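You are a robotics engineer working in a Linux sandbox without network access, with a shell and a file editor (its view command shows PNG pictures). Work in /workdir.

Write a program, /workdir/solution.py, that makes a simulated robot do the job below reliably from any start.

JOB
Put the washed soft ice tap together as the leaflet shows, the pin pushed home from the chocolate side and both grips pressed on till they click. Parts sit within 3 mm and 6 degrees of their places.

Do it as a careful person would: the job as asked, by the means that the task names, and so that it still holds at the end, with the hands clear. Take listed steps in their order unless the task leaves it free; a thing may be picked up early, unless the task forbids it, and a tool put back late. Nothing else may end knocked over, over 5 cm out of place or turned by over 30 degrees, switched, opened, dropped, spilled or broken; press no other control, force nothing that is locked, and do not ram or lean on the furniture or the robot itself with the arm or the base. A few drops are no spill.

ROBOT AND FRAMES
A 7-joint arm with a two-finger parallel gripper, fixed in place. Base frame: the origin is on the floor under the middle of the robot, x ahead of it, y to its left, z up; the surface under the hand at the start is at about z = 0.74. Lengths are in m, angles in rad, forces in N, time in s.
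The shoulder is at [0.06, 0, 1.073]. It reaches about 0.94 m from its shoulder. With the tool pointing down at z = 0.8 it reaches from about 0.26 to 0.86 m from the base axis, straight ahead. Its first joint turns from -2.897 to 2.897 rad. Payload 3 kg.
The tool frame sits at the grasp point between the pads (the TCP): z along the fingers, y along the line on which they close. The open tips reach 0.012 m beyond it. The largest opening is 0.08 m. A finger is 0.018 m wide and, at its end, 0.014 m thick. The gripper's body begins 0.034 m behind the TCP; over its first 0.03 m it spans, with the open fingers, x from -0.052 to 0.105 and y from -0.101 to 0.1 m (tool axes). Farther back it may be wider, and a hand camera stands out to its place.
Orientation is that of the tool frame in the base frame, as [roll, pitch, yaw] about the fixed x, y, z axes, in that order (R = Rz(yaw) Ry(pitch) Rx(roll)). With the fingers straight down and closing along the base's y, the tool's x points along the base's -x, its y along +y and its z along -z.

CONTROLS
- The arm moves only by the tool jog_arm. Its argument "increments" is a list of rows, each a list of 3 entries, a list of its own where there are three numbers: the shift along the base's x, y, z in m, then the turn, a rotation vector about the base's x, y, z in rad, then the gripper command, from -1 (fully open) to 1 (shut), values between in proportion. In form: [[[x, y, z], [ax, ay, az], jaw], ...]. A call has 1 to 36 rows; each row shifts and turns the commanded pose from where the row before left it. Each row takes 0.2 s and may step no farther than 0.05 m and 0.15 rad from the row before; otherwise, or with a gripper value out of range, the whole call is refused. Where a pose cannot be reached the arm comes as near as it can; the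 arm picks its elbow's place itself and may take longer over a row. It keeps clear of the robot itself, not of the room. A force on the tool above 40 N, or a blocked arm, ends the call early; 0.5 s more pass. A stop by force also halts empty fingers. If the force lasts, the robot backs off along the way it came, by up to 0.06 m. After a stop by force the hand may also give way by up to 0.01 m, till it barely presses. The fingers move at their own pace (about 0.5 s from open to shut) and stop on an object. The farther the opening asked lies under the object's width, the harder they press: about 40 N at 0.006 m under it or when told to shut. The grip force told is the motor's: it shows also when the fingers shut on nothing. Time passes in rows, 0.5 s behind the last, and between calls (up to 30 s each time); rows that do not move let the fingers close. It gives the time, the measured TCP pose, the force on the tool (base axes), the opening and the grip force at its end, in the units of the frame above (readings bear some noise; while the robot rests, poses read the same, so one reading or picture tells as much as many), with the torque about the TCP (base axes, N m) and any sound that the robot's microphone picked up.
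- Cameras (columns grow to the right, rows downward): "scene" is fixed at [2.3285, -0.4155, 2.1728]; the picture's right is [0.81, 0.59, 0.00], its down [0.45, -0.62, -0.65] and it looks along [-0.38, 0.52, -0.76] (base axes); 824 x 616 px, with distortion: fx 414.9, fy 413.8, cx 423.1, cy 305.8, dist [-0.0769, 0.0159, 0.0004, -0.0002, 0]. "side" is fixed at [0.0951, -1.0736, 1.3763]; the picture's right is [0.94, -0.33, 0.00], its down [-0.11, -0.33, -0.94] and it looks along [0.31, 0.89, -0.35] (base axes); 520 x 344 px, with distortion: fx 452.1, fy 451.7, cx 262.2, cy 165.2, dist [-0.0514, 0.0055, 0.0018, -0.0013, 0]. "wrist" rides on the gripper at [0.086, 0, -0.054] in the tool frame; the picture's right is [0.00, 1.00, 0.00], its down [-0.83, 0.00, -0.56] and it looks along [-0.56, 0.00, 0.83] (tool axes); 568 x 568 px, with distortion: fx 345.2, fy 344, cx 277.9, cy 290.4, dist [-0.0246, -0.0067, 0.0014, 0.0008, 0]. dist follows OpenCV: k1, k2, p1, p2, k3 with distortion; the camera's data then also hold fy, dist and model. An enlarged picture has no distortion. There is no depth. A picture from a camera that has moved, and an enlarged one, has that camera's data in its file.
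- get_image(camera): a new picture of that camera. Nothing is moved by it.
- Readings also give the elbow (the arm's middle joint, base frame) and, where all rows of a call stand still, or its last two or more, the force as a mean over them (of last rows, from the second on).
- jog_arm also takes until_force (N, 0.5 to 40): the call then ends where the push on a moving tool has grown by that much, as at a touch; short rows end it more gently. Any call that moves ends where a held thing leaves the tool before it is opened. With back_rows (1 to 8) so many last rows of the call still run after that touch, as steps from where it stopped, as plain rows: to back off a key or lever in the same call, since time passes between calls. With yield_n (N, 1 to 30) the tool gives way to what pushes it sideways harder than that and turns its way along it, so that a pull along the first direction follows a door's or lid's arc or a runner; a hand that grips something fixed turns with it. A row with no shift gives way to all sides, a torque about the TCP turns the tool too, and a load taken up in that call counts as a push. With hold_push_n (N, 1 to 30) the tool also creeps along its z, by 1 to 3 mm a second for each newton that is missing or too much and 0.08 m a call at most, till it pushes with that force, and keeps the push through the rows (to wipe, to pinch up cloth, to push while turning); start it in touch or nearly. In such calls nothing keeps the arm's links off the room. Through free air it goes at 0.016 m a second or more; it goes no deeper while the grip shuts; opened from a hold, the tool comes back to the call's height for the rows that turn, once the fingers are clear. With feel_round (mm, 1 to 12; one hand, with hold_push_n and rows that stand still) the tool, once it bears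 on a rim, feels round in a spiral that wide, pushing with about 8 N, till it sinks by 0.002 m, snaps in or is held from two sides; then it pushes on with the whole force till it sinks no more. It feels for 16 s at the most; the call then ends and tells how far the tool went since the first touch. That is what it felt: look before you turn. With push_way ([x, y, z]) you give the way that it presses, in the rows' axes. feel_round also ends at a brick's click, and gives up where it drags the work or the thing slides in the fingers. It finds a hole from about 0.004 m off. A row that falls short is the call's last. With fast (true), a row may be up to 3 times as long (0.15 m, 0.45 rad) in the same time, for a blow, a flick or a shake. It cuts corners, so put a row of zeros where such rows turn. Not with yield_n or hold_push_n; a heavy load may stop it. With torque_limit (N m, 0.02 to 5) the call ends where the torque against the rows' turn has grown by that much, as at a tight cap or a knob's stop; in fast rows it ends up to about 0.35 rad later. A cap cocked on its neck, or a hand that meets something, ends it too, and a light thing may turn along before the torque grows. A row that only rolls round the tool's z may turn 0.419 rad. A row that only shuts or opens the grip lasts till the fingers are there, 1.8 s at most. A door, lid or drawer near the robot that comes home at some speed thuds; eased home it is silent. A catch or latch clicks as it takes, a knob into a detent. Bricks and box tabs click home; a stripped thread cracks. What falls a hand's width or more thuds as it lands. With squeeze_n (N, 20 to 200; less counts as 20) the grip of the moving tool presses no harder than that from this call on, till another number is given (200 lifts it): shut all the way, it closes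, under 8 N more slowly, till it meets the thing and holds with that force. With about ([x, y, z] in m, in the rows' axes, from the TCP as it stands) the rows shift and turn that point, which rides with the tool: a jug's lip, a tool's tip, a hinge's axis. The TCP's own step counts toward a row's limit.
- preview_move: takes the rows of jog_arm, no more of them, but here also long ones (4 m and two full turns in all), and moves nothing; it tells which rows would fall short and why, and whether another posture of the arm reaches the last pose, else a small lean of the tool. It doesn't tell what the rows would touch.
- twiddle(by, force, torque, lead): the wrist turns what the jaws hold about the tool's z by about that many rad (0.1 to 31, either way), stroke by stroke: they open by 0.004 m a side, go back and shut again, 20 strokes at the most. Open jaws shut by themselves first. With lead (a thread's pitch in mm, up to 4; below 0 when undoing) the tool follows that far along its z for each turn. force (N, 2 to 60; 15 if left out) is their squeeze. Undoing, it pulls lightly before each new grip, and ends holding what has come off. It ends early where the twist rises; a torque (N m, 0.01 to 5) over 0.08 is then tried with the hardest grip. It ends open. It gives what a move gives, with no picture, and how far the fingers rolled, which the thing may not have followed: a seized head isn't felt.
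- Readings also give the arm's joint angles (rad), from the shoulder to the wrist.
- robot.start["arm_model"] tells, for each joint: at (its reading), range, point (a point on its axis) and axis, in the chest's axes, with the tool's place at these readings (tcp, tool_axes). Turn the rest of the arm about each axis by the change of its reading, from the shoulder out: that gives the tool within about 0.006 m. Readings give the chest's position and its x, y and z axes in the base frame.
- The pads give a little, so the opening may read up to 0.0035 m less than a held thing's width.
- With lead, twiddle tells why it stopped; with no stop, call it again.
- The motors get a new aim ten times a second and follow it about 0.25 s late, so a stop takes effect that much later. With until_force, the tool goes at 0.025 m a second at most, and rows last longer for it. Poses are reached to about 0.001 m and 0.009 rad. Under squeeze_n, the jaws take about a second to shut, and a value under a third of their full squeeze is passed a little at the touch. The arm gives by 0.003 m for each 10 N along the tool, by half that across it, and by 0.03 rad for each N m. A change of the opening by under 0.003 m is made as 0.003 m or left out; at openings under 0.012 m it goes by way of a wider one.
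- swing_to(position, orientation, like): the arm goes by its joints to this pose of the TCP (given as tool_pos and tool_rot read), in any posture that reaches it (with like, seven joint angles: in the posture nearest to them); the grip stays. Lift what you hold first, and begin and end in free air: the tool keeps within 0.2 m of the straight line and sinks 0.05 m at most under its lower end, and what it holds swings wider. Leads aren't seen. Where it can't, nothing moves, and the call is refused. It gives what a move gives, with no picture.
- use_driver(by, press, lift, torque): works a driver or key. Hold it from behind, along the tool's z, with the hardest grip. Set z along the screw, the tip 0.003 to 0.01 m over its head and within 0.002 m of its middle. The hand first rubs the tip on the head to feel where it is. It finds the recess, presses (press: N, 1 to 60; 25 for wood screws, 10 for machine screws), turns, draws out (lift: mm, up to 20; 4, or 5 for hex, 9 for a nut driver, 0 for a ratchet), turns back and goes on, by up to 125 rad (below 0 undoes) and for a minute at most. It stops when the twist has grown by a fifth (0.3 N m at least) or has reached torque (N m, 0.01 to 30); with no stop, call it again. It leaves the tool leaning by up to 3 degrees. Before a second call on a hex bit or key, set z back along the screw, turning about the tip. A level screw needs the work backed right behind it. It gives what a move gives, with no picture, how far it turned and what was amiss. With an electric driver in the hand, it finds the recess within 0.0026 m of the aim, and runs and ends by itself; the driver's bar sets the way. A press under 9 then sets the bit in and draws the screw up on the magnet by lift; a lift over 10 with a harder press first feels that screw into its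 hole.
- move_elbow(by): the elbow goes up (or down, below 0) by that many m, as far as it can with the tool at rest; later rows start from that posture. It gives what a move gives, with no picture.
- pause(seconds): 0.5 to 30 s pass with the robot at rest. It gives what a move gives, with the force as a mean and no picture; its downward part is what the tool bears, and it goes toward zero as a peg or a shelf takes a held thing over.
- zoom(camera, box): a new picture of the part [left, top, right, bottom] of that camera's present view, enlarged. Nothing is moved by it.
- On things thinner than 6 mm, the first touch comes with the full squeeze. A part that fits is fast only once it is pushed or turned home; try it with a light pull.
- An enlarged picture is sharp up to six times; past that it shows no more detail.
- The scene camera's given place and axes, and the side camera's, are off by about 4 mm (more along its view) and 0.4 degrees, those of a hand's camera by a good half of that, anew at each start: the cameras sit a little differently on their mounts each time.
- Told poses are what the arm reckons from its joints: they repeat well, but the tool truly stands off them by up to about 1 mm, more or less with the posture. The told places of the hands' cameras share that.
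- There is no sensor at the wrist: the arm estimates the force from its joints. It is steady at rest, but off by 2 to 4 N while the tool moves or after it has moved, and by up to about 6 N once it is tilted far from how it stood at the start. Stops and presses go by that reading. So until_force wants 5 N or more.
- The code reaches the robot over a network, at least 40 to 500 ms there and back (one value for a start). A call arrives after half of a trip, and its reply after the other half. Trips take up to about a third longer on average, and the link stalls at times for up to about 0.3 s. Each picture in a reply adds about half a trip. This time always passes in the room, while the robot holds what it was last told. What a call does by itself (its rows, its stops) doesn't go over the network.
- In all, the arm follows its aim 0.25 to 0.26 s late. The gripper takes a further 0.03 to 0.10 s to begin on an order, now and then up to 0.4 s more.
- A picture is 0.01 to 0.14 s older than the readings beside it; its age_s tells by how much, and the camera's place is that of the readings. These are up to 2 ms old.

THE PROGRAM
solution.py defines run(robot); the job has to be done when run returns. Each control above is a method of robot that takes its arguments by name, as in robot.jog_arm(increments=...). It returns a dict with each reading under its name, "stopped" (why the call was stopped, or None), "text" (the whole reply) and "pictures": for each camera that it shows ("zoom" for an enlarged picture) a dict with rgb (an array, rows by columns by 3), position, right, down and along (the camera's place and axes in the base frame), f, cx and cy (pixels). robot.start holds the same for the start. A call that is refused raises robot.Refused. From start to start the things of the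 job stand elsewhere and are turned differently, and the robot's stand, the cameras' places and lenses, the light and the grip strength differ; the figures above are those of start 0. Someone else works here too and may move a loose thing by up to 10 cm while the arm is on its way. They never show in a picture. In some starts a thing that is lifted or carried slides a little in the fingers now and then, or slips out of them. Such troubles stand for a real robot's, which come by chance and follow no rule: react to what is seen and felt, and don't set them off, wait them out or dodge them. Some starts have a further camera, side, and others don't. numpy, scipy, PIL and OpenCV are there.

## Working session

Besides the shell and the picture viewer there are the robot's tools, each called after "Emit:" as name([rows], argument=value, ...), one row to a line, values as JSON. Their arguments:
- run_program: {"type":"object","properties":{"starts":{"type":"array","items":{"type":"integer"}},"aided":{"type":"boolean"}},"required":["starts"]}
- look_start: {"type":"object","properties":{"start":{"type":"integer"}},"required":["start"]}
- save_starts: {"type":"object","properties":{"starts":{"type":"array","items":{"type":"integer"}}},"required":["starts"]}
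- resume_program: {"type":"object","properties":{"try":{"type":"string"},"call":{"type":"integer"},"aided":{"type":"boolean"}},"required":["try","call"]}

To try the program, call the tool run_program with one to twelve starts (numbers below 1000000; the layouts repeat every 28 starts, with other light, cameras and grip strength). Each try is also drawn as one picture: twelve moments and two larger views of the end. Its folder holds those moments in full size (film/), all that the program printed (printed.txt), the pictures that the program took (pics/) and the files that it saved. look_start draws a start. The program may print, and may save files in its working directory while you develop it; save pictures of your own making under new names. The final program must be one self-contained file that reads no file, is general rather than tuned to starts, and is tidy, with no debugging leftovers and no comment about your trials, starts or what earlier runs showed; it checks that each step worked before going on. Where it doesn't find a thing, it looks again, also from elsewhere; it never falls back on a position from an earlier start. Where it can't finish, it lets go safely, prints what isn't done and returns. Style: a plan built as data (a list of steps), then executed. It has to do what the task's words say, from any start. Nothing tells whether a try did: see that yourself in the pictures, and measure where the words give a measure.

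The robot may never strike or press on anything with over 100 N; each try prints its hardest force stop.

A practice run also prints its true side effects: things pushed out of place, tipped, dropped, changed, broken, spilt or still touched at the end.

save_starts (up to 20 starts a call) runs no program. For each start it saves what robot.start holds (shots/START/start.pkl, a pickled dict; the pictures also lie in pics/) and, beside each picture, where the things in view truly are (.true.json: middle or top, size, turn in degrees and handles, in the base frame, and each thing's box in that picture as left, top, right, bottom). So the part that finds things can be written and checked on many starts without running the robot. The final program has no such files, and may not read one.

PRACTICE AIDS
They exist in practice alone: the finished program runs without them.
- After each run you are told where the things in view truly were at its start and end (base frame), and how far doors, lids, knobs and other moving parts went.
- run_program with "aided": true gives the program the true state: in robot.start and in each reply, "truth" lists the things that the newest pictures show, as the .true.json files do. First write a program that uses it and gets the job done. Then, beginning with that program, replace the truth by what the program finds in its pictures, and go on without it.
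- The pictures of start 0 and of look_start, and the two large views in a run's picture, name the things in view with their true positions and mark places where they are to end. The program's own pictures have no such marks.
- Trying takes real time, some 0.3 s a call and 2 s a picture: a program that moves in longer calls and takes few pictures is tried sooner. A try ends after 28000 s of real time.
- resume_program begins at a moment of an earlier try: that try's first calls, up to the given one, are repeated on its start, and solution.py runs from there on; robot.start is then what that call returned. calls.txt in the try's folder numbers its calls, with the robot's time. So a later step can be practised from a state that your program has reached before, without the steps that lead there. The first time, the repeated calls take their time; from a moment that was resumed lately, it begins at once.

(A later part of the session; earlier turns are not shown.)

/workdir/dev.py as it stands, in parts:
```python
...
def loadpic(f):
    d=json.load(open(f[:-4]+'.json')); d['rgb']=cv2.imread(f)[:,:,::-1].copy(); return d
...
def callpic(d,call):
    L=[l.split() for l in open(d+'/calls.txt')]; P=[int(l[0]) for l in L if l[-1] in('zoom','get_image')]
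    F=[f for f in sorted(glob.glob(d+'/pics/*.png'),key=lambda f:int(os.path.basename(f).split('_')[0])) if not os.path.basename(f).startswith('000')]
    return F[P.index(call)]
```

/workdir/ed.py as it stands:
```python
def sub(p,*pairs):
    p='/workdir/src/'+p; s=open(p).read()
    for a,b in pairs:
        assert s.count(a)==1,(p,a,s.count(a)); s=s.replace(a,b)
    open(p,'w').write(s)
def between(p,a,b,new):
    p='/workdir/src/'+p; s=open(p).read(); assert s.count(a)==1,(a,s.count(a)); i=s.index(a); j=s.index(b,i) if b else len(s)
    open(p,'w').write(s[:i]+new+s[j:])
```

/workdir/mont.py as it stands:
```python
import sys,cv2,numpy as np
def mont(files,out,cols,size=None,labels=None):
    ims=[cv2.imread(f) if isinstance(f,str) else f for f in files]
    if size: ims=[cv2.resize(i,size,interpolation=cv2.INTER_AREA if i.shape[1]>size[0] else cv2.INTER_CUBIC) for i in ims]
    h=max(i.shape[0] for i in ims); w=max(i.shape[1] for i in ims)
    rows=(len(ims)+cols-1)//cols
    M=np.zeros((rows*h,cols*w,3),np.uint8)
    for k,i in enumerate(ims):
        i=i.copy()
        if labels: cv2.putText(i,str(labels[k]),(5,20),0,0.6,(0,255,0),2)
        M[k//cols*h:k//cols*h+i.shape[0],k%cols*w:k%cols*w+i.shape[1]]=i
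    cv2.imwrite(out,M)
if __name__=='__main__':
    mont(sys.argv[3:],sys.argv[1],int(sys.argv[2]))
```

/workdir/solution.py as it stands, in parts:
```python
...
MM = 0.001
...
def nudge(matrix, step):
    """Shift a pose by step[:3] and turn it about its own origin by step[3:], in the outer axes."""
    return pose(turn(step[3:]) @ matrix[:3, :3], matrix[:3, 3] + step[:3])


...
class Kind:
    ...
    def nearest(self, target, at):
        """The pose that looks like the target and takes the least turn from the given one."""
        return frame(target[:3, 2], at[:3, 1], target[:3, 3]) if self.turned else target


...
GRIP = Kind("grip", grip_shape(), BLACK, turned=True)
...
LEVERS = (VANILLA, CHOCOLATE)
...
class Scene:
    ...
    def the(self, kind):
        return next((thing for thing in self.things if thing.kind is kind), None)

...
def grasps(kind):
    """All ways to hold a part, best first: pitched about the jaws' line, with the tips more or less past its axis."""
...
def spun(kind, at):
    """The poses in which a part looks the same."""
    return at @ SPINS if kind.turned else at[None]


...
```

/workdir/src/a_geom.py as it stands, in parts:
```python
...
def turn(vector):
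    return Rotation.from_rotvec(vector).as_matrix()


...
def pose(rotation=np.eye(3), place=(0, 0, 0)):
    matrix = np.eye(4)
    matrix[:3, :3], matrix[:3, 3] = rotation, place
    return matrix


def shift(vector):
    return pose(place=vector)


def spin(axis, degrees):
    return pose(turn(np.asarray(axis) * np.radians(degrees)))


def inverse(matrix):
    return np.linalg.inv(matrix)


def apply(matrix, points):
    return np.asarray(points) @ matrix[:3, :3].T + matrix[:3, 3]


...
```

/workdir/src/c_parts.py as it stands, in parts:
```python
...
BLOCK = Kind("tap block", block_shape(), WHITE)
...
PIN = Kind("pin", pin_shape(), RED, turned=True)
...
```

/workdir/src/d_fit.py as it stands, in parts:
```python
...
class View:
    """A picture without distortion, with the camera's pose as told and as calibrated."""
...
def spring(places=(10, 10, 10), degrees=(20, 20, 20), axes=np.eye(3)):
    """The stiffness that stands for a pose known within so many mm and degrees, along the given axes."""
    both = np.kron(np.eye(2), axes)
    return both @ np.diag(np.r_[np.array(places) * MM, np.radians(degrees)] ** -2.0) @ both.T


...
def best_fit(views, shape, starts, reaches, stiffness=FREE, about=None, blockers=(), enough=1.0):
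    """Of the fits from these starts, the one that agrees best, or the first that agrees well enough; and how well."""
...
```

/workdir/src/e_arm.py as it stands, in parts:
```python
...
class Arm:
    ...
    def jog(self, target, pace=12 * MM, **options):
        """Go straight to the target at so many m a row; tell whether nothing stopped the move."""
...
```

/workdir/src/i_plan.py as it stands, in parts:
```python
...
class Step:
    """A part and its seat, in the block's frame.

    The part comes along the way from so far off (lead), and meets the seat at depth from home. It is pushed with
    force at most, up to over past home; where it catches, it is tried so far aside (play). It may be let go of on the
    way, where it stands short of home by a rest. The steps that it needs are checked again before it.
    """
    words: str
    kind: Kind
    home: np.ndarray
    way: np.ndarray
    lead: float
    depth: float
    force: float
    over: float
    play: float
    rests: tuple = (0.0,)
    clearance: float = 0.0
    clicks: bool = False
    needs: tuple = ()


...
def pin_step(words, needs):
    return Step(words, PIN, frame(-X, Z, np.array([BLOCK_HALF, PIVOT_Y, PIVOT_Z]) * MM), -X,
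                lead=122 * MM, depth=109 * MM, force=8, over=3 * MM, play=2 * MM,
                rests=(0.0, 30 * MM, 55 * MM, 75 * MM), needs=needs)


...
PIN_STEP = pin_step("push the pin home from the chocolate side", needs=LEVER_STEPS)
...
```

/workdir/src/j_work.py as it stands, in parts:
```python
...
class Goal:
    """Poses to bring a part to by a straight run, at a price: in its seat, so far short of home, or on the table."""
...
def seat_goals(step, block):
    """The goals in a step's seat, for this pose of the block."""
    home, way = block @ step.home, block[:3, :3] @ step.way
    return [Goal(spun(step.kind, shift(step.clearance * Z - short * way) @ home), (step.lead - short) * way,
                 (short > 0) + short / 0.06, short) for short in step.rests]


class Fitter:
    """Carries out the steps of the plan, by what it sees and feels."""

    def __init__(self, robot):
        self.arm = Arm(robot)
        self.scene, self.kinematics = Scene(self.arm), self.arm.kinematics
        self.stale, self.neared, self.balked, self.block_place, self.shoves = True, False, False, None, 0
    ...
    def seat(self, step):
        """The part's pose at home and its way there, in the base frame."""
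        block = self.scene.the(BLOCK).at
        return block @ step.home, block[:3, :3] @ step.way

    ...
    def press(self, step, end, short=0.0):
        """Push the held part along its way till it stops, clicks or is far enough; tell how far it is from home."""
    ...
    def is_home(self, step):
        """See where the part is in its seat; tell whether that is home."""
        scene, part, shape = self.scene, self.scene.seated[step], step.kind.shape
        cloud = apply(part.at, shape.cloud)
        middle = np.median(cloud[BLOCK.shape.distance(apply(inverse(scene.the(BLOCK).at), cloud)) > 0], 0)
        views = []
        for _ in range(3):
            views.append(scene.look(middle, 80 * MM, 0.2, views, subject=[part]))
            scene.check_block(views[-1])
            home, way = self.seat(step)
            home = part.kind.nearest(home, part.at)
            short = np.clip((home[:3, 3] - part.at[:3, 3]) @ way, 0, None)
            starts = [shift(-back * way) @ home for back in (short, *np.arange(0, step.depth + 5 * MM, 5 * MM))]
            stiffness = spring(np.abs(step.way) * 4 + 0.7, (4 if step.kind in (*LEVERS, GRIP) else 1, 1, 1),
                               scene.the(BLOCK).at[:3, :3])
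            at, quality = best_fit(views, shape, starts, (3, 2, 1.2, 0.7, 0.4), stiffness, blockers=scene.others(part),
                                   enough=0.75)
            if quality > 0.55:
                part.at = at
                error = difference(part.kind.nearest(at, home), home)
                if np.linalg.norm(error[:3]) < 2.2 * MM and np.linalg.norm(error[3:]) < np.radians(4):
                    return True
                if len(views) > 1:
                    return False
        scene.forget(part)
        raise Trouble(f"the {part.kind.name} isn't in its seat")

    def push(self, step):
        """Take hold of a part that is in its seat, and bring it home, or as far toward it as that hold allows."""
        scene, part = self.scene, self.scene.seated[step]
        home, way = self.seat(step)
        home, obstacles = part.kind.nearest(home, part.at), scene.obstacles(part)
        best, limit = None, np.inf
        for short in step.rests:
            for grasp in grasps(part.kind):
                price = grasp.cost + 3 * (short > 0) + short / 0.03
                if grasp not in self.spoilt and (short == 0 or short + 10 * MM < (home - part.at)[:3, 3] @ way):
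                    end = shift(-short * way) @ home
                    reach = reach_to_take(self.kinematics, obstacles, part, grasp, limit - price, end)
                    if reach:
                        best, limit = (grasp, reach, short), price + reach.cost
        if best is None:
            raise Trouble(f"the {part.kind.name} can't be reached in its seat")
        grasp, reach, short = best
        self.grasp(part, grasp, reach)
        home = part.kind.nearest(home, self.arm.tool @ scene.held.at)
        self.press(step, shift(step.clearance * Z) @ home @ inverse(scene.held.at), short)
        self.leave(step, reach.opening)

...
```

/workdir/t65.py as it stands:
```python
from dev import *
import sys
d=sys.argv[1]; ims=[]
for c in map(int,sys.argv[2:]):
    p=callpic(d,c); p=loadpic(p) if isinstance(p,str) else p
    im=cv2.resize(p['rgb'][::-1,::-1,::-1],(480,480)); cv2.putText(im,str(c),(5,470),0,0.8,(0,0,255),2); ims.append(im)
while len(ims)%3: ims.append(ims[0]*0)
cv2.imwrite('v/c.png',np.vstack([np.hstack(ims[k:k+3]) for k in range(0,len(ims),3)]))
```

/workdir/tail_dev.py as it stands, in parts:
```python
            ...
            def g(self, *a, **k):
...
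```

View /workdir/v/c.png

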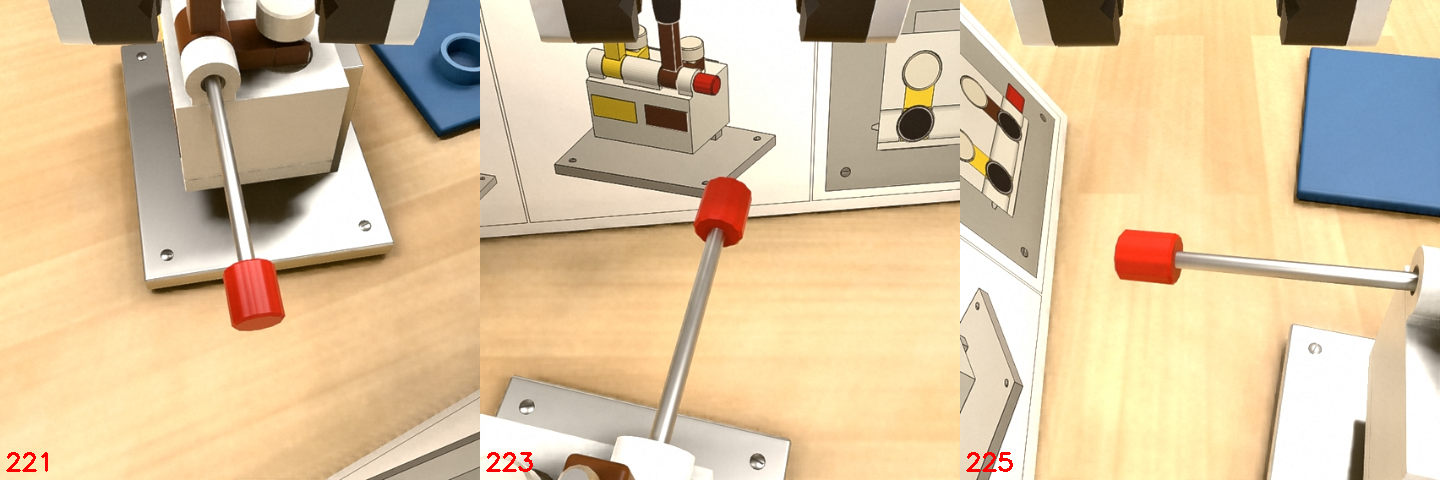

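```bash
cd /workdir && for r in 022_start1 022_start2 025_start57 025_start58 027_start3 036_start113 036_start114 039_start114 024_start49 034_start105; do echo == $r; grep -A12 "IS_HOME push the pin" runs/$r/log.txt | grep "fit is_home" | head -2 | cut -c1-120; done; sed -n '/^def best_fit/,/^def /p' src/d_fit.py src/d_search.py; sed -n '/^def spring/,/^def /p' src/*.py; grep -n -A4 "^def ramp\|^def spin\|def nearest" src/*.py; grep -n "def " dev.py viz.py
```

```text
== 022_start1
  fit is_home q0.88 at[419.7 623.  848. ] tilt89 d[ 0.7  0.3 -0.4][-0.7  1.2 -0.3] true[-0.7  0.  -0. ]
  fit is_home q0.85 at[419.5 622.8 847.6] tilt88 d[-0.4 -0.5 -1. ][-0.8  1.3 -0.4] true[-0.5  0.2  0.4]
== 022_start2
  fit is_home q0.73 at[504.2 635.4 848.5] tilt89 d[ 0.5  0.7 -0.2][-0.2  0.4  0.1] true[-0.2 -0.4 -0.5]
  fit is_home q0.70 at[503.9 635.1 847.9] tilt88 d[-0.6  0.1 -1. ][-0.8  1.5  0.3] true[ 0.1 -0.1  0.1]
== 025_start57
  fit is_home q0.79 at[420.5 623.9 849.4] tilt89 d[ 1.7  1.  -0.2][-0.4  0.7 -0. ] true[-1.5 -0.9 -1.4]
  fit is_home q0.79 at[419.9 623.5 849. ] tilt88 d[-0.5 -0.6 -0.7][-0.8  1.5 -0.3] true[-0.9 -0.5 -1. ]
== 025_start58
  fit is_home q0.73 at[504.7 635.4 848.8] tilt90 d[ 0.9  0.7 -0.2][-0.1  0.2  0.1] true[-0.7 -0.4 -0.8]
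  fit is_home q0.78 at[504.5 635.1 848.2] tilt89 d[-0.7 -0.1 -1.1][-0.7  1.3  0.1] true[-0.5 -0.1 -0.2]
== 027_start3
  fit is_home q0.85 at[620.4 200.5 849. ] tilt89 d[-0.9 -0.5 -0.4][-0.9  0.5  0.3] true[ 1.6  1.5 -1. ]
  fit is_home q0.75 at[620.8 200.8 848.6] tilt88 d[-0.1  0.3 -0.9][-1.4  0.7  0.4] true[ 1.2  1.2 -0.6]
== 036_start113
  fit is_home q0.78 at[419.6 623.7 850. ] tilt89 d[ 1.2  0.6 -0.2][-0.4  0.7  0.2] true[-0.6 -0.7 -2. ]
  fit is_home q0.74 at[419.1 623.2 848.8] tilt89 d[-0.9  0.1 -1.5][-0.6  1.  -0.3] true[-0.1 -0.2 -0.8]
== 036_start114
  fit is_home q0.73 at[504.  635.6 849. ] tilt90 d[ 0.7  0.8 -0.3][-0.1  0.3  0.1] true[ 0.  -0.6 -1. ]
  fit is_home q0.56 at[504.2 634.5 848.3] tilt89 d[-0.8 -0.1 -1. ][-0.7  1.2  0.9] true[-0.2  0.5 -0.3]
== 039_start114
  fit is_home q0.78 at[505.1 635.  848.6] tilt89 d[ 1.3  0.5 -0.4][-0.2  0.5 -0.2] true[-0.1 -0.  -0.6]
  fit is_home q0.86 at[504.8 634.6 847.5] tilt88 d[-0.1  0.  -1.7][-0.8  1.7 -0.5] true[0.2 0.4 0.5]
== 024_start49
  fit is_home q0.83 at[653.4  55.7 848.6] tilt89 d[ 0.1  0.1 -0.3][ 0.4  1.3 -0.1] true[-0.4  0.3  0.4]
  fit is_home q0.77 at[653.4  55.4 848.1] tilt89 d[ 0.2  0.6 -0.9][0.3 1.  0.2] true[-0.4  0.6  0.9]
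== 034_start105
  fit is_home q0.89 at[653.7  55.8 849.2] tilt89 d[ 0.2 -0.1 -0.2][ 0.3  1.2 -0. ] true[-0.7 -0.8 -0.2]
  fit is_home q0.81 at[653.4  55.8 849. ] tilt88 d[ 0.3  0.1 -0.3][0.5 1.5 0.1] true[-0.4 -0.8 -0. ]
def best_fit(views, shape, starts, reaches, stiffness=FREE, about=None, blockers=(), enough=1.0):
    """Of the fits from these starts, the one that agrees best, or the first that agrees well enough; and how well."""
    best = (None, 0.0)
    for start in starts:
        at = fit(views, shape, start, reaches, stiffness, about, blockers)
        quality = agreement(views, shape, at, max(0.5, 0.6 * reaches[-1]), blockers)
        if best[0] is None or quality > best[1]:
            best = (at, quality)
        if quality > enough:
            break
    return best


def calibrate(views, shape, at):
def spring(places=(10, 10, 10), degrees=(20, 20, 20), axes=np.eye(3)):
    """The stiffness that stands for a pose known within so many mm and degrees, along the given axes."""
    both = np.kron(np.eye(2), axes)
    return both @ np.diag(np.r_[np.array(places) * MM, np.radians(degrees)] ** -2.0) @ both.T


FREE = spring()
ON_THE_TABLE = spring((15, 15, 0.01), (0.01, 0.01, 10))


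def fit(views, shape, at, reaches, stiffness=FREE, about=None, blockers=()):
src/a_geom.py:53:def spin(axis, degrees):
src/a_geom.py-54-    return pose(turn(np.asarray(axis) * np.radians(degrees)))
src/a_geom.py-55-
src/a_geom.py-56-
src/a_geom.py-57-def inverse(matrix):
--
src/c_parts.py:113:    def nearest(self, target, at):
src/c_parts.py-114-        """The pose that looks like the target and takes the least turn from the given one."""
src/c_parts.py-115-        return frame(target[:3, 2], at[:3, 1], target[:3, 3]) if self.turned else target
src/c_parts.py-116-
src/c_parts.py-117-
--
src/d_fit.py:97:def ramp(values, none, full):
src/d_fit.py-98-    return np.clip((values - none) / (full - none), 0, 1)
src/d_fit.py-99-
src/d_fit.py-100-
src/d_fit.py-101-def sample(image, pixels):
dev.py:6:def loadpic(f):
dev.py:8:def overlay(view,things,scale=1,flip=True,col=(0,255,0)):
dev.py:15:def tpose(c,yaw,mid): return shift(c)@spin(Z,yaw)@shift(-np.array(mid))
dev.py:18:def classim(v,flip=True):
dev.py:21:def M(o): return pose(Rotation.from_euler('xyz',o['tool_rot']).as_matrix(),o['tool_pos'])
dev.py:22:def truths(s):
dev.py:29:def dataset(s):
dev.py:41:    def __init__(s,n):
dev.py:43:    def put(s,T,q):
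dev.py:45:    def swing_to(s,position,orientation,like):
dev.py:47:def callpic(d,call):
viz.py:3:def load_scene(f,n):
viz.py:9:def hand_solids(opening):
viz.py:11:def draw(sc,centre,tools=(),S=700,side=False,size=600,label='',mark=(),opening=0.03,postures=()):
viz.py:13:    def px(p):
```

```bash
cd /workdir && sed -n 44,60p dev.py; cat > t74.py <<'E'
from dev import *
import sys
for d,calls,blk in (('runs/040_start85',(221,223,225),(0.354,0.609,32.3)),('runs/040_start113',(337,339,341),(0.354,0.608,32))):
    views=[]
    for c in calls:
        p=callpic(d,c); p=loadpic(p) if isinstance(p,str) else p
        views.append(View(p))
    block=shift((blk[0],blk[1],0.74))@spin(Z,blk[2])
    block,q=best_fit(views,BLOCK.shape,[block],(6,4,3,2,1.2,0.7),spring((5,5,5),(1,1,3))); print('block',q,block[:3,3])
    step=PIN_STEP; home=block@step.home; way=block[:3,:3]@step.way
    for n in (1,2,3):
      for deg in (0,4,8,12):
        st=block@step.home@spin(Z,0)
        mouth=apply(home,(0,0,0)); ax=np.cross(Z,-way)
        T=shift(mouth)@pose(turn(ax*np.radians(deg)))@shift(-mouth)@shift(-0.075*way)@home
        at,q=best_fit(views[:n],PIN.shape,[T],(3,2,1.2,0.7,0.4),spring((4.7,0.7,0.7),(1,3,1),block[:3,:3]),blockers=[(BLOCK.shape,block)])
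        rel=inverse(block)@at
        print(n,deg,round(q,2),(rel[:3,3]*1000).round(1),np.degrees(np.arcsin(rel[2,2])).round(1), np.degrees(np.arcsin(rel[1,2])).round(1))
E
python3 t74.py
```

```text
        s.o=dict(s.o,tool_pos=T[:3,3].tolist(),tool_rot=Rotation.from_matrix(T[:3,:3]).as_euler('xyz').tolist(),stopped=None); s.o['joint angles']=list(q); return s.o
    def swing_to(s,position,orientation,like):
        s.log.append('swing'); return s.put(pose(Rotation.from_euler('xyz',orientation).as_matrix(),position),like)
def callpic(d,call):
    L=[l.split() for l in open(d+'/calls.txt')]; P=[int(l[0]) for l in L if l[-1] in('zoom','get_image')]
    F=[f for f in sorted(glob.glob(d+'/pics/*.png'),key=lambda f:int(os.path.basename(f).split('_')[0])) if not os.path.basename(f).startswith('000')]
    return F[P.index(call)]
block 0.602786792977376 [0.35 0.61 0.74]
1 0 0.46 [126.6 -22.  109. ] 0.1 0.1
1 4 0.54 [126.3 -21.4 103.6] 4.3 -0.3
1 8 0.84 [130.3 -21.1  99.7] 6.9 -0.5
1 12 0.68 [125.6 -20.8  92.6] 13.2 -0.8
2 0 0.47 [125.2 -21.7 107.3] 2.1 -0.5
2 4 0.55 [127.6 -21.6 103.3] 4.4 -0.6
2 8 0.58 [128.4 -21.1  96.9] 10.2 -1.0
2 12 0.56 [125.5 -20.8  92.5] 13.2 -0.9
3 0 0.39 [125.9 -21.8 108. ] 1.0 -0.3
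3 4 0.47 [127.7 -21.6 103.1] 5.4 -0.8
3 8 0.55 [128.4 -21.4  98.7] 7.0 -0.3
3 12 0.46 [125.5 -20.8  92.5] 13.2 -0.9
block 0.39945073087279537 [0.35 0.6  0.74]
1 0 0.71 [128.5 -22.8 107.1] 2.3 0.2
1 4 0.86 [125.7 -22.5 102.3] 5.9 -0.0
1 8 0.83 [125.  -22.3 100.6] 5.7 0.0
1 12 0.45 [125.5 -21.2  94. ] 11.4 -0.9
2 0 0.56 [127.4 -21.3 105.9] 4.0 0.2
2 4 0.56 [127.7 -21.3 105.4] 2.8 0.5
2 8 0.47 [125.  -20.5 100.9] 5.7 -0.1
2 12 0.29 [125.8 -20.9  93.4] 12.2 0.3
3 0 0.64 [127.7 -21.1 105.2] 5.2 -0.1
3 4 0.57 [127.9 -21.1 105.3] 3.0 0.2
3 8 0.38 [125.5 -20.5 101. ] 5.1 -0.0
3 12 0.26 [125.5 -21.   93.8] 11.6 0.3
```

```bash
cd /workdir && python3 - <<'E'
from ed import *
sub('i_plan.py',("""    way, where it stands short of home by a rest. The steps that it needs are checked again before it.
""","""    way, at a rest: so far short of home, at a price. The steps that it needs are checked again before it.
"""),("    rests: tuple = (0.0,)\n","    rests: tuple = ((0.0, 0),)\n"),
("rests=(0.0, 30 * MM, 55 * MM, 75 * MM), needs","rests=((0.0, 0), (30 * MM, 1.5), (55 * MM, 1.9), (75 * MM, 2.9)), needs"))
sub('j_work.py',("""    return [Goal(spun(step.kind, shift(step.clearance * Z - short * way) @ home), (step.lead - short) * way,
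                 (short > 0) + short / 0.06, short) for short in step.rests]
""","""    return [Goal(spun(step.kind, shift(step.clearance * Z - short * way) @ home), (step.lead - short) * way,
                 price, short) for short, price in step.rests]


def resting(kind, home, way, short):
    \"\"\"The pose of a part that stands so far short of home; the pin then droops about the mouth of its hole.\"\"\"
    degrees = np.interp(short / MM, (30, 55, 75, 90), (0, 2, 7, 13)) if kind is PIN else 0
    droop = np.radians(degrees) * np.cross(way, Z)
    return nudge(home, np.r_[-short * turn(droop) @ way, droop])
"""),
("""            starts = [shift(-back * way) @ home for back in (short, *np.arange(0, step.depth + 5 * MM, 5 * MM))]
            stiffness = spring(np.abs(step.way) * 4 + 0.7, (4 if step.kind in (*LEVERS, GRIP) else 1, 1, 1),
                               scene.the(BLOCK).at[:3, :3])
""","""            starts = [resting(part.kind, home, way, back)
                      for back in (short, *np.arange(0, step.depth + 5 * MM, 5 * MM))]
            leans = (4 if part.kind in (*LEVERS, GRIP) else 1, 2.5 if part.kind is PIN else 1, 1)
            stiffness = spring(np.abs(step.way) * 4 + 0.7, leans, scene.the(BLOCK).at[:3, :3])
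"""),
("""        for short in step.rests:
            for grasp in grasps(part.kind):
                price = grasp.cost + 3 * (short > 0) + short / 0.03
""","""        for short, rest_price in step.rests:
            for grasp in grasps(part.kind):
                price = grasp.cost + 2.6 * rest_price
"""),
("""        self.press(step, shift(step.clearance * Z) @ home @ inverse(scene.held.at), short)
""","""        end = shift(step.clearance * Z) @ home @ inverse(scene.held.at)
        if part.kind is PIN:
            arm.jog(shift(((arm.tool - end)[:3, 3] @ way) * way) @ end, 2 * MM, until_force=8)
        self.press(step, end, short)
"""),
("""        scene, part = self.scene, self.scene.seated[step]
        home, way = self.seat(step)
        home, obstacles""","""        arm, scene, part = self.arm, self.scene, self.scene.seated[step]
        home, way = self.seat(step)
        home, obstacles"""),
("home = part.kind.nearest(home, self.arm.tool @ scene.held.at)","home = part.kind.nearest(home, arm.tool @ scene.held.at)"))
E
cat > tail_rest.py <<'E'

_goals = Fitter.goals
def _forced(self, step, sure, part=None):
    gs = _goals(self, step, sure, part)
    if step.kind is PIN:
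        gs = [replace(g, price=0) if g.short is not None and g.short > 0.07 else replace(g, price=g.price + 6) for g in gs]
    return gs
Fitter.goals = _forced
E
./build.sh tail_spy.py tail_dev.py tail_rest.py; grep -n "resting\b" solution.py | head; grep -n "PICK push the pin" -A2 runs/040_start85/log.txt | head -3; sed -n '/    def jog/,/    def swing/p' src/e_arm.py
```

```text
2525 solution.py
865:    """The resting poses over these places, which lie near one another, whose outlines show best; and their scores."""
1909:def resting(kind, home, way, short):
2365:            starts = [resting(part.kind, home, way, back)
309:PICK push the pin home from the chocolate side cpu86
310-GRASP grasp z[ 0.97  0.   -0.26] p[ -4.   0. -11.] c0.1 reach z[ 0.15 -0.22 -0.96] c0.5 o34 cpu93
311-   201 428s jog_a 1  p[398.8 594.9 967.2] F[ 0.5 -1.6  1.3] w33.5 g0  
    def jog(self, target, pace=12 * MM, **options):
        """Go straight to the target at so many m a row; tell whether nothing stopped the move."""
        whole = difference(target, self.aim)
        if self.rows(cut_up(whole, pace), **options):
            self.aim = target
            return True
        if "row's line" in self.stopped:
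            share = (self.tool[:3, 3] - self.aim[:3, 3]) @ whole[:3] / max(whole[:3] @ whole[:3], 1e-12)
            self.aim = nudge(self.aim, share * whole)
        else:
            self.aim = self.tool
        return False

    def swing(self, target, joints):
```

Emit:
run_program(starts=[85,114,115,112,105,96], aided=true)

```text
start 85: the program ran to its end; ended at 613 s after 283 calls; force stops 0; side effects: none; picture: runs/041_start85/film.png
truly, at the start (base frame, m): soft ice tap block middle [0.365, 0.644, 0.8], turned 54.0 degrees; draw valve middle [0.071, 0.759, 0.752], turned -136.0 degrees; vanilla lever middle [0.505, 0.454, 0.789], turned -55.0 degrees; draw valve middle [0.309, 0.764, 0.752], turned -45.0 degrees; chocolate lever middle [0.574, 0.434, 0.789], turned -139.0 degrees; pivot pin middle [0.473, 0.377, 0.762], turned -55.0 degrees; lever grip middle [0.145, 0.694, 0.764], turned -110.0 degrees; lever grip middle [0.197, 0.643, 0.764], turned -98.0 degrees; lever board middle [0.506, 0.407, 0.752], turned -55.0 degrees
truly, at the end (base frame, m): soft ice tap block middle [0.355, 0.608, 0.8], turned 32.0 degrees; draw valve middle [0.324, 0.603, 0.827], turned 122.0 degrees; vanilla lever middle [0.334, 0.588, 0.877], turned 32.0 degrees; draw valve middle [0.372, 0.633, 0.827], turned -37.0 degrees; chocolate lever middle [0.381, 0.618, 0.877], turned 32.0 degrees; pivot pin middle [0.373, 0.594, 0.848], turned 32.0 degrees; lever grip middle [0.343, 0.575, 0.92], turned -75.0 degrees; lever grip middle [0.389, 0.604, 0.92], turned 164.0 degrees; valve board middle [0.198, 0.714, 0.751], turned -45.0 degrees; soft ice tap leaflet middle [0.582, 0.778, 0.873], turned -40.0 degrees; lever board middle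 [0.507, 0.407, 0.752], turned -55.0 degrees
calls 283 cpu 99 real 618

start 114: the program ran to its end; ended at 745 s after 335 calls; force stops 0; side effects: none; picture: runs/041_start114/film.png
truly, at the start (base frame, m): soft ice tap block middle [0.438, 0.626, 0.8], turned 27.0 degrees; draw valve middle [0.148, 0.822, 0.752], turned 39.0 degrees; vanilla lever middle [0.483, 0.561, 0.759], turned 133.0 degrees; draw valve middle [0.245, 0.734, 0.789], turned 38.0 degrees; chocolate lever middle [0.626, 0.455, 0.789], turned 68.0 degrees; pivot pin middle [0.517, 0.403, 0.762], turned -45.0 degrees; lever grip middle [0.114, 0.739, 0.752], turned -43.0 degrees; lever grip middle [0.177, 0.694, 0.764], turned 127.0 degrees; lever board middle [0.544, 0.439, 0.752], turned -45.0 degrees
truly, at the end (base frame, m): soft ice tap block middle [0.438, 0.626, 0.8], turned 27.0 degrees; draw valve middle [0.458, 0.649, 0.827], turned 29.0 degrees; vanilla lever middle [0.415, 0.609, 0.877], turned 27.0 degrees; draw valve middle [0.407, 0.625, 0.827], turned 105.0 degrees; chocolate lever middle [0.465, 0.634, 0.877], turned 26.0 degrees; pivot pin middle [0.454, 0.61, 0.848], turned 27.0 degrees; lever grip middle [0.472, 0.619, 0.92], turned -63.0 degrees; lever grip middle [0.423, 0.594, 0.92], turned -154.0 degrees; lever board middle [0.546, 0.438, 0.752], turned -45.0 degrees; soft ice tap leaflet middle [0.565, 0.873, 0.873], turned -49.0 degrees; valve board middle [0.239, 0.735, 0.751], turned -58.0 degrees
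push the pin home from the chocolate side: the pin isn't in its seat
calls 334 cpu 130 real 728

start 115: the program ran to its end; ended at 493 s after 226 calls; force stops 0; side effects: none; picture: runs/041_start115/film.png
truly, at the start (base frame, m): soft ice tap block middle [0.573, 0.156, 0.8], turned 62.0 degrees; draw valve middle [0.515, 0.485, 0.752], turned 0.0 degrees; vanilla lever middle [0.556, -0.034, 0.789], turned 53.0 degrees; draw valve middle [0.6, 0.292, 0.789], turned -15.0 degrees; chocolate lever middle [0.562, -0.098, 0.789], turned -97.0 degrees; pivot pin middle [0.495, -0.065, 0.762], turned -97.0 degrees; lever grip middle [0.391, 0.424, 0.752], turned 89.0 degrees; lever grip middle [0.508, 0.381, 0.764], turned -91.0 degrees; valve board middle [0.545, 0.365, 0.751], turned -90.0 degrees; lever board middle [0.54, -0.065, 0.752], turned -97.0 degrees
truly, at the end (base frame, m): soft ice tap block middle [0.573, 0.156, 0.8], turned 62.0 degrees; draw valve middle [0.575, 0.186, 0.827], turned -118.0 degrees; vanilla lever middle [0.565, 0.129, 0.877], turned 61.0 degrees; draw valve middle [0.549, 0.137, 0.827], turned 78.0 degrees; chocolate lever middle [0.591, 0.178, 0.877], turned 63.0 degrees; pivot pin middle [0.596, 0.153, 0.848], turned 62.0 degrees; lever grip middle [0.605, 0.171, 0.92], turned -138.0 degrees; lever grip middle [0.579, 0.121, 0.92], turned -69.0 degrees; soft ice tap leaflet middle [0.857, 0.188, 0.873], turned -88.0 degrees; lever board middle [0.54, -0.065, 0.752], turned -97.0 degrees; valve board middle [0.545, 0.365, 0.751], turned -90.0 degrees
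calls 226 cpu 56 real 473

start 112: the program ran to its end; ended at 571 s after 267 calls; force stops 0; side effects: none; picture: runs/041_start112/film.png
truly, at the start (base frame, m): soft ice tap block middle [0.642, 0.143, 0.8], turned -161.0 degrees; draw valve middle [0.664, 0.4, 0.789], turned -123.0 degrees; vanilla lever middle [0.667, -0.011, 0.789], turned -145.0 degrees; draw valve middle [0.656, 0.357, 0.789], turned 0.0 degrees; chocolate lever middle [0.639, -0.101, 0.789], turned 63.0 degrees; pivot pin middle [0.551, -0.081, 0.762], turned -90.0 degrees; lever grip middle [0.47, 0.372, 0.754], turned 79.0 degrees; lever grip middle [0.601, 0.272, 0.752], turned 166.0 degrees; valve board middle [0.595, 0.365, 0.751], turned -90.0 degrees; lever board middle [0.595, -0.075, 0.752], turned -90.0 degrees
truly, at the end (base frame, m): soft ice tap block middle [0.642, 0.143, 0.8], turned -161.0 degrees; draw valve middle [0.62, 0.123, 0.827], turned -74.0 degrees; vanilla lever middle [0.667, 0.157, 0.877], turned -161.0 degrees; draw valve middle [0.673, 0.141, 0.827], turned 59.0 degrees; chocolate lever middle [0.614, 0.14, 0.877], turned -161.0 degrees; pivot pin middle [0.628, 0.161, 0.848], turned -162.0 degrees; lever grip middle [0.609, 0.155, 0.92], turned 55.0 degrees; lever grip middle [0.662, 0.172, 0.92], turned -109.0 degrees; soft ice tap leaflet middle [0.896, 0.181, 0.873], turned -91.0 degrees; valve board middle [0.595, 0.365, 0.751], turned -90.0 degrees; lever board middle [0.595, -0.075, 0.752], turned -90.0 degrees
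calls 266 cpu 78 real 561

start 105: the program ran to its end; ended at 687 s after 312 calls; force stops 0; side effects: none; picture: runs/041_start105/film.png
truly, at the start (base frame, m): soft ice tap block middle [0.623, 0.087, 0.8], turned -16.0 degrees; draw valve middle [0.602, 0.345, 0.789], turned 37.0 degrees; vanilla lever middle [0.604, -0.113, 0.789], turned 4.0 degrees; draw valve middle [0.554, 0.244, 0.789], turned -151.0 degrees; chocolate lever middle [0.667, -0.164, 0.789], turned -130.0 degrees; pivot pin middle [0.544, -0.143, 0.762], turned -82.0 degrees; lever grip middle [0.585, 0.294, 0.764], turned 87.0 degrees; lever grip middle [0.69, 0.311, 0.752], turned 92.0 degrees; valve board middle [0.595, 0.315, 0.751], turned -90.0 degrees
truly, at the end (base frame, m): soft ice tap block middle [0.623, 0.087, 0.8], turned -16.0 degrees; draw valve middle [0.653, 0.091, 0.827], turned 79.0 degrees; vanilla lever middle [0.594, 0.09, 0.877], turned -17.0 degrees; draw valve middle [0.599, 0.107, 0.827], turned -166.0 degrees; chocolate lever middle [0.648, 0.074, 0.877], turned -15.0 degrees; pivot pin middle [0.624, 0.064, 0.848], turned -16.0 degrees; lever grip middle [0.589, 0.074, 0.92], turned -165.0 degrees; lever grip middle [0.643, 0.058, 0.92], turned -84.0 degrees; lever board middle [0.587, -0.131, 0.752], turned -82.0 degrees; soft ice tap leaflet middle [0.904, 0.107, 0.873], turned -82.0 degrees; valve board middle [0.595, 0.315, 0.751], turned -90.0 degrees
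slide the vanilla lever onto its valve: a move ended early: the held thing left the tool; the commanded pose is now the measured one
calls 312 cpu 111 real 637

start 96: the program ran to its end; ended at 588 s after 296 calls; force stops 0; side effects: none; picture: runs/041_start96/film.png
truly, at the start (base frame, m): soft ice tap block middle [0.464, 0.672, 0.8], turned -175.0 degrees; draw valve middle [0.184, 0.822, 0.779], turned -147.0 degrees; vanilla lever middle [0.522, 0.509, 0.789], turned -31.0 degrees; draw valve middle [0.273, 0.626, 0.752], turned -138.0 degrees; chocolate lever middle [0.587, 0.443, 0.789], turned 138.0 degrees; pivot pin middle [0.517, 0.403, 0.762], turned -45.0 degrees; lever grip middle [0.218, 0.756, 0.764], turned 117.0 degrees; lever grip middle [0.178, 0.712, 0.764], turned -107.0 degrees; lever board middle [0.544, 0.438, 0.752], turned -45.0 degrees
truly, at the end (base frame, m): soft ice tap block middle [0.464, 0.672, 0.8], turned -175.0 degrees; draw valve middle [0.493, 0.663, 0.827], turned -151.0 degrees; vanilla lever middle [0.492, 0.68, 0.877], turned -176.0 degrees; draw valve middle [0.437, 0.658, 0.827], turned -74.0 degrees; chocolate lever middle [0.436, 0.675, 0.877], turned -175.0 degrees; pivot pin middle [0.454, 0.693, 0.848], turned -175.0 degrees; lever grip middle [0.491, 0.696, 0.92], turned 68.0 degrees; lever grip middle [0.435, 0.691, 0.92], turned -42.0 degrees; soft ice tap leaflet middle [0.629, 0.833, 0.873], turned -48.0 degrees; lever board middle [0.544, 0.438, 0.752], turned -45.0 degrees; valve board middle [0.234, 0.749, 0.751], turned -47.0 degrees
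push the pin home from the chocolate side: the pin has slipped out of the fingers
calls 295 cpu 78 real 570
```

```bash
cd /workdir && for r in 85 114 115 112 105 96; do echo == $r; n=$(grep -n "INSERT push the pin" runs/041_start$r/log.txt | head -1 | cut -d: -f1); m=$(grep -n "PICK press a grip" runs/041_start$r/log.txt | head -1 | cut -d: -f1); sed -n "$n,${m}p" runs/041_start$r/log.txt | grep "INSERT\|fit is_home\|fit grasp\|press ->\|TROUBLE\|PUSH\|is_home ->" | cut -c1-120; done
```

```text
== 85
INSERT push the pin home from the chocolate side 0.075 0.026 cpu81
  press -> 75.5
  fit is_home q0.85 at[438.  635.6 847.7] tilt83 d[ 1.8  1.5 -0.3][-0.1  0.2  0.5] true[-0.  -0.6 -3.7]
  fit is_home q0.65 at[438.  635.8 847.9] tilt83 d[0.4 0.8 0.6][ 0.3 -0.4  0.4] true[-0.  -0.8 -3.9]
  is_home -> False
PUSH push the pin home from the chocolate side cpu82
  fit grasp q0.73 at[437.9 635.  847.7] tilt81 d[-0.1 -0.8 -0.2][-0.6  0.9 -1. ] true[ 0.1  0.  -3.7]
  press -> -1.5
  fit is_home q0.88 at[371.9 593.5 851.5] tilt89 d[-0.4 -0.1 -0.3][-0.7  1.  -0.2] true[ 1.1  0.5 -3.5]
  is_home -> True
== 114
INSERT push the pin home from the chocolate side 0.075 0.026 cpu87
  press -> 75.2
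  fit is_home q0.46 at[521.8 644.4 844.9] tilt83 d[ 0.4  0.7 -0. ][-0.1  0.2 -0.1] true[-0.8  0.6  0.1]
  fit is_home q0.50 at[521.6 645.2 844.6] tilt83 d[ 0.2  1.4 -0.4][ 0.4 -0.3  1.5] true[-0.6 -0.2  0.4]
  fit is_home q0.53 at[524.5 646.9 842.7] tilt80 d[ 3.1  3.1 -2.2][-1.2  2.5  1. ] true[-3.5 -1.9  2.3]
TROUBLE in is_home: the pin isn't in its seat
  fit is_home q0.56 at[520.  643.9 845.1] tilt85 d[65.4 34.1 -3.2][-2.2  4.4  0.5] true[ 1.   1.1 -0.1]
  fit is_home q0.63 at[523.9 646.1 842.3] tilt80 d[ 4.1  3.2 -2.7][-1.4  2.9  0.6] true[-2.9 -1.1  2.7]
  is_home -> False
  fit is_home q0.83 at[523.6 646.1 843.1] tilt80 d[ 0.1  1.4 -0.5][-0.5  1.4  0.9] true[-2.6 -1.1  1.9]
  fit is_home q0.85 at[521.  645.  844.2] tilt83 d[-2.3  0.4  0.4][ 0.9 -1.1  2.5] true[-0.  -0.   0.8]
  is_home -> False
PUSH push the pin home from the chocolate side cpu121
  fit grasp q0.79 at[521.2 645.8 844.2] tilt83 d[0.2 0.8 0. ][-0.1  0.1  0.5] true[-0.2 -0.8  0.8]
  press -> 0.3
  fit is_home q0.87 at[454.4 609.5 848.3] tilt89 d[-0.3 -0.2 -0.1][-0.4  0.8  0.1] true[ 0.6  0.5 -0.3]
  is_home -> True
== 115
INSERT push the pin home from the chocolate side 0.075 0.026 cpu49
  press -> 74.8
  fit is_home q0.83 at[631.6 219.4 845.2] tilt82 d[ 0.5  1.5 -0.3][-0.5  0.5  0.9] true[-0.6  0.6 -1.2]
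  fit is_home q0.83 at[631.6 219.5 845.2] tilt83 d[ 0.   0.8 -0. ][-0.   0.1  0.8] true[-0.6  0.5 -1.2]
  is_home -> False
PUSH push the pin home from the chocolate side cpu50
  fit grasp q0.88 at[630.8 218.9 844.9] tilt82 d[-0.8 -0.6 -0.3][-0.5  0.1 -0.9] true[ 0.2  1.1 -0.9]
  press -> -1.1
  fit is_home q0.85 at[595.5 152.1 849. ] tilt89 d[-0.2 -0.1 -0.1][-1.2  0.6  0.1] true[ 0.5 -0.1 -1. ]
  is_home -> True
== 112
INSERT push the pin home from the chocolate side 0.075 0.026 cpu49
  press -> 75.2
  fit is_home q0.83 at[554.4 136.6 844.9] tilt82 d[-2.2 -0.9 -0.3][ 0.2 -0.4 -0.1] true[ 0.6  0.4 -0.9]
  fit is_home q0.81 at[554.1 136.6 844.5] tilt84 d[-0.7 -0.5  0.1][-0.4  1.4  0.3] true[ 0.9  0.4 -0.5]
  is_home -> False
PUSH push the pin home from the chocolate side cpu50
  fit grasp q0.84 at[554.9 137.5 844.2] tilt83 d[ 0.8  0.9 -0.3][ 0.3 -0.7 -0.5] true[ 0.1 -0.5 -0.2]
  press -> -1.1
  fit is_home q0.86 at[628.1 161.7 848.5] tilt89 d[ 0.4  0.2 -0.2][ 0.4 -1.1 -0.5] true[-0.1  0.3 -0.5]
  is_home -> True
== 105
INSERT push the pin home from the chocolate side 0.075 0.026 cpu104
  press -> 75.0
  fit is_home q0.89 at[697.   42.9 845.6] tilt82 d[ 0.8 -0.5 -0.3][ 0.2  0.6 -0.2] true[ 0.  -0.9 -0.6]
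  fit is_home q0.85 at[697.   42.7 844.7] tilt84 d[ 0.4 -0.  -1.1][-0.2 -0.5 -0.2] true[ 0.  -0.7  0.3]
  is_home -> False
PUSH push the pin home from the chocolate side cpu104
  fit grasp q0.77 at[696.6  42.8 844.7] tilt83 d[-0.4  0.  -0. ][ 0.   0.2 -0.1] true[ 0.4 -0.8  0.3]
  press -> -0.9
  fit is_home q0.94 at[624.2  64.3 849.2] tilt89 d[-0.3  0.1 -0.3][0.3 1.  0.3] true[-0.2 -0.3 -1.2]
  is_home -> True
== 96
INSERT push the pin home from the chocolate side 0.075 0.025 cpu71
  press -> 74.8
  fit is_home q0.78 at[380.3 687.6 846.3] tilt82 d[-0.6  0.2 -0.2][ 0.  -0.7 -0.1] true[-0.3 -0.6 -1.3]
  fit is_home q0.80 at[380.3 687.5 846.1] tilt83 d[-0.7  0.1 -0.4][ 0.  -0.4 -0.1] true[-0.3 -0.5 -1.1]
  is_home -> False
PUSH push the pin home from the chocolate side cpu72
  fit grasp q0.91 at[381.4 687.3 845.9] tilt82 d[ 1.1 -0.2 -0.3][ 0.1 -0.4 -0.4] true[-1.4 -0.3 -0.9]
  press -> -1.5
  fit is_home q0.87 at[455.5 693.9 849.7] tilt89 d[ 0.1  0.1 -0.3][ 0.1 -0.7 -0.4] true[-0.5  0.1 -1.7]
  is_home -> True
```

```bash
cd /workdir && n=$(grep -n "IS_HOME push the pin" runs/041_start114/log.txt | head -1 | cut -d: -f1); sed -n "$n,+12p" runs/041_start114/log.txt | cut -c1-130; c=$(sed -n "$n,+12p" runs/041_start114/log.txt | awk '/swing/{print $1}' | tr '\n' ' '); echo $c; grep -n "zoom\|get_image" runs/041_start114/calls.txt | awk -v a=$(echo $c | cut -d' ' -f1) -F'[: ]+' '$2>a && $2<a+10'
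```

```text
IS_HOME push the pin home from the chocolate side cpu87
   223 503s swing 0  p[553.7 650.5 961.3] F[-0.9  0.2 -1. ] w25.6 g0  
  fit check_block q0.91 at[438.2 625.5 799.7] tilt0 d[0.3 0.5 0.2][ 0.   0.  -0.1] true[-0.2  0.5  0.3]
  fit is_home q0.46 at[521.8 644.4 844.9] tilt83 d[ 0.4  0.7 -0. ][-0.1  0.2 -0.1] true[-0.8  0.6  0.1]
   225 509s swing 0  p[542.  621.7 953.9] F[ 0.   1.1 -0.1] w25.6 g0  
  fit is_home q0.50 at[521.6 645.2 844.6] tilt83 d[ 0.2  1.4 -0.4][ 0.4 -0.3  1.5] true[-0.6 -0.2  0.4]
   227 513s swing 0  p[516.2 660.7 953.8] F[ 0.  -0.9  0.2] w25.6 g0  
  fit is_home q0.53 at[524.5 646.9 842.7] tilt80 d[ 3.1  3.1 -2.2][-1.2  2.5  1. ] true[-3.5 -1.9  2.3]
TROUBLE in is_home: the pin isn't in its seat
RECOVER cpu90
   229 517s swing 0  p[ 386.9  473.2 1121.5] F[0.6 1.5 1.1] w25.6 g0  
SURVEY cpu90
   231 518s jog_a 1  p[ 387.1  473.3 1121.3] F[0.6 0.7 0.7] w13.7 g0  
223 225 227 229
224:224 503.1 s zoom
226:226 508.9 s zoom
228:228 513.0 s zoom
230:230 517.0 s get_image
```

```bash
cd /workdir && python3 t65.py runs/041_start114 224 226 228; sed -n '/^def agreement/,/^def /p' src/d_fit.py
```

```text
def agreement(views, shape, at, tolerance=0.5, blockers=()):
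    """The share of the model's edges that the pictures show within so many mm."""
    matches = [match_edges(view, shape, at, 2.5 * tolerance * MM, blockers) for view in views]
    hits = [match.weight * robust(match.offset, 2 * tolerance * MM) for match in matches if match is not None]
    return float(np.concatenate(hits).mean()) if hits else 0.0


def best_fit(views, shape, starts, reaches, stiffness=FREE, about=None, blockers=(), enough=1.0):
```

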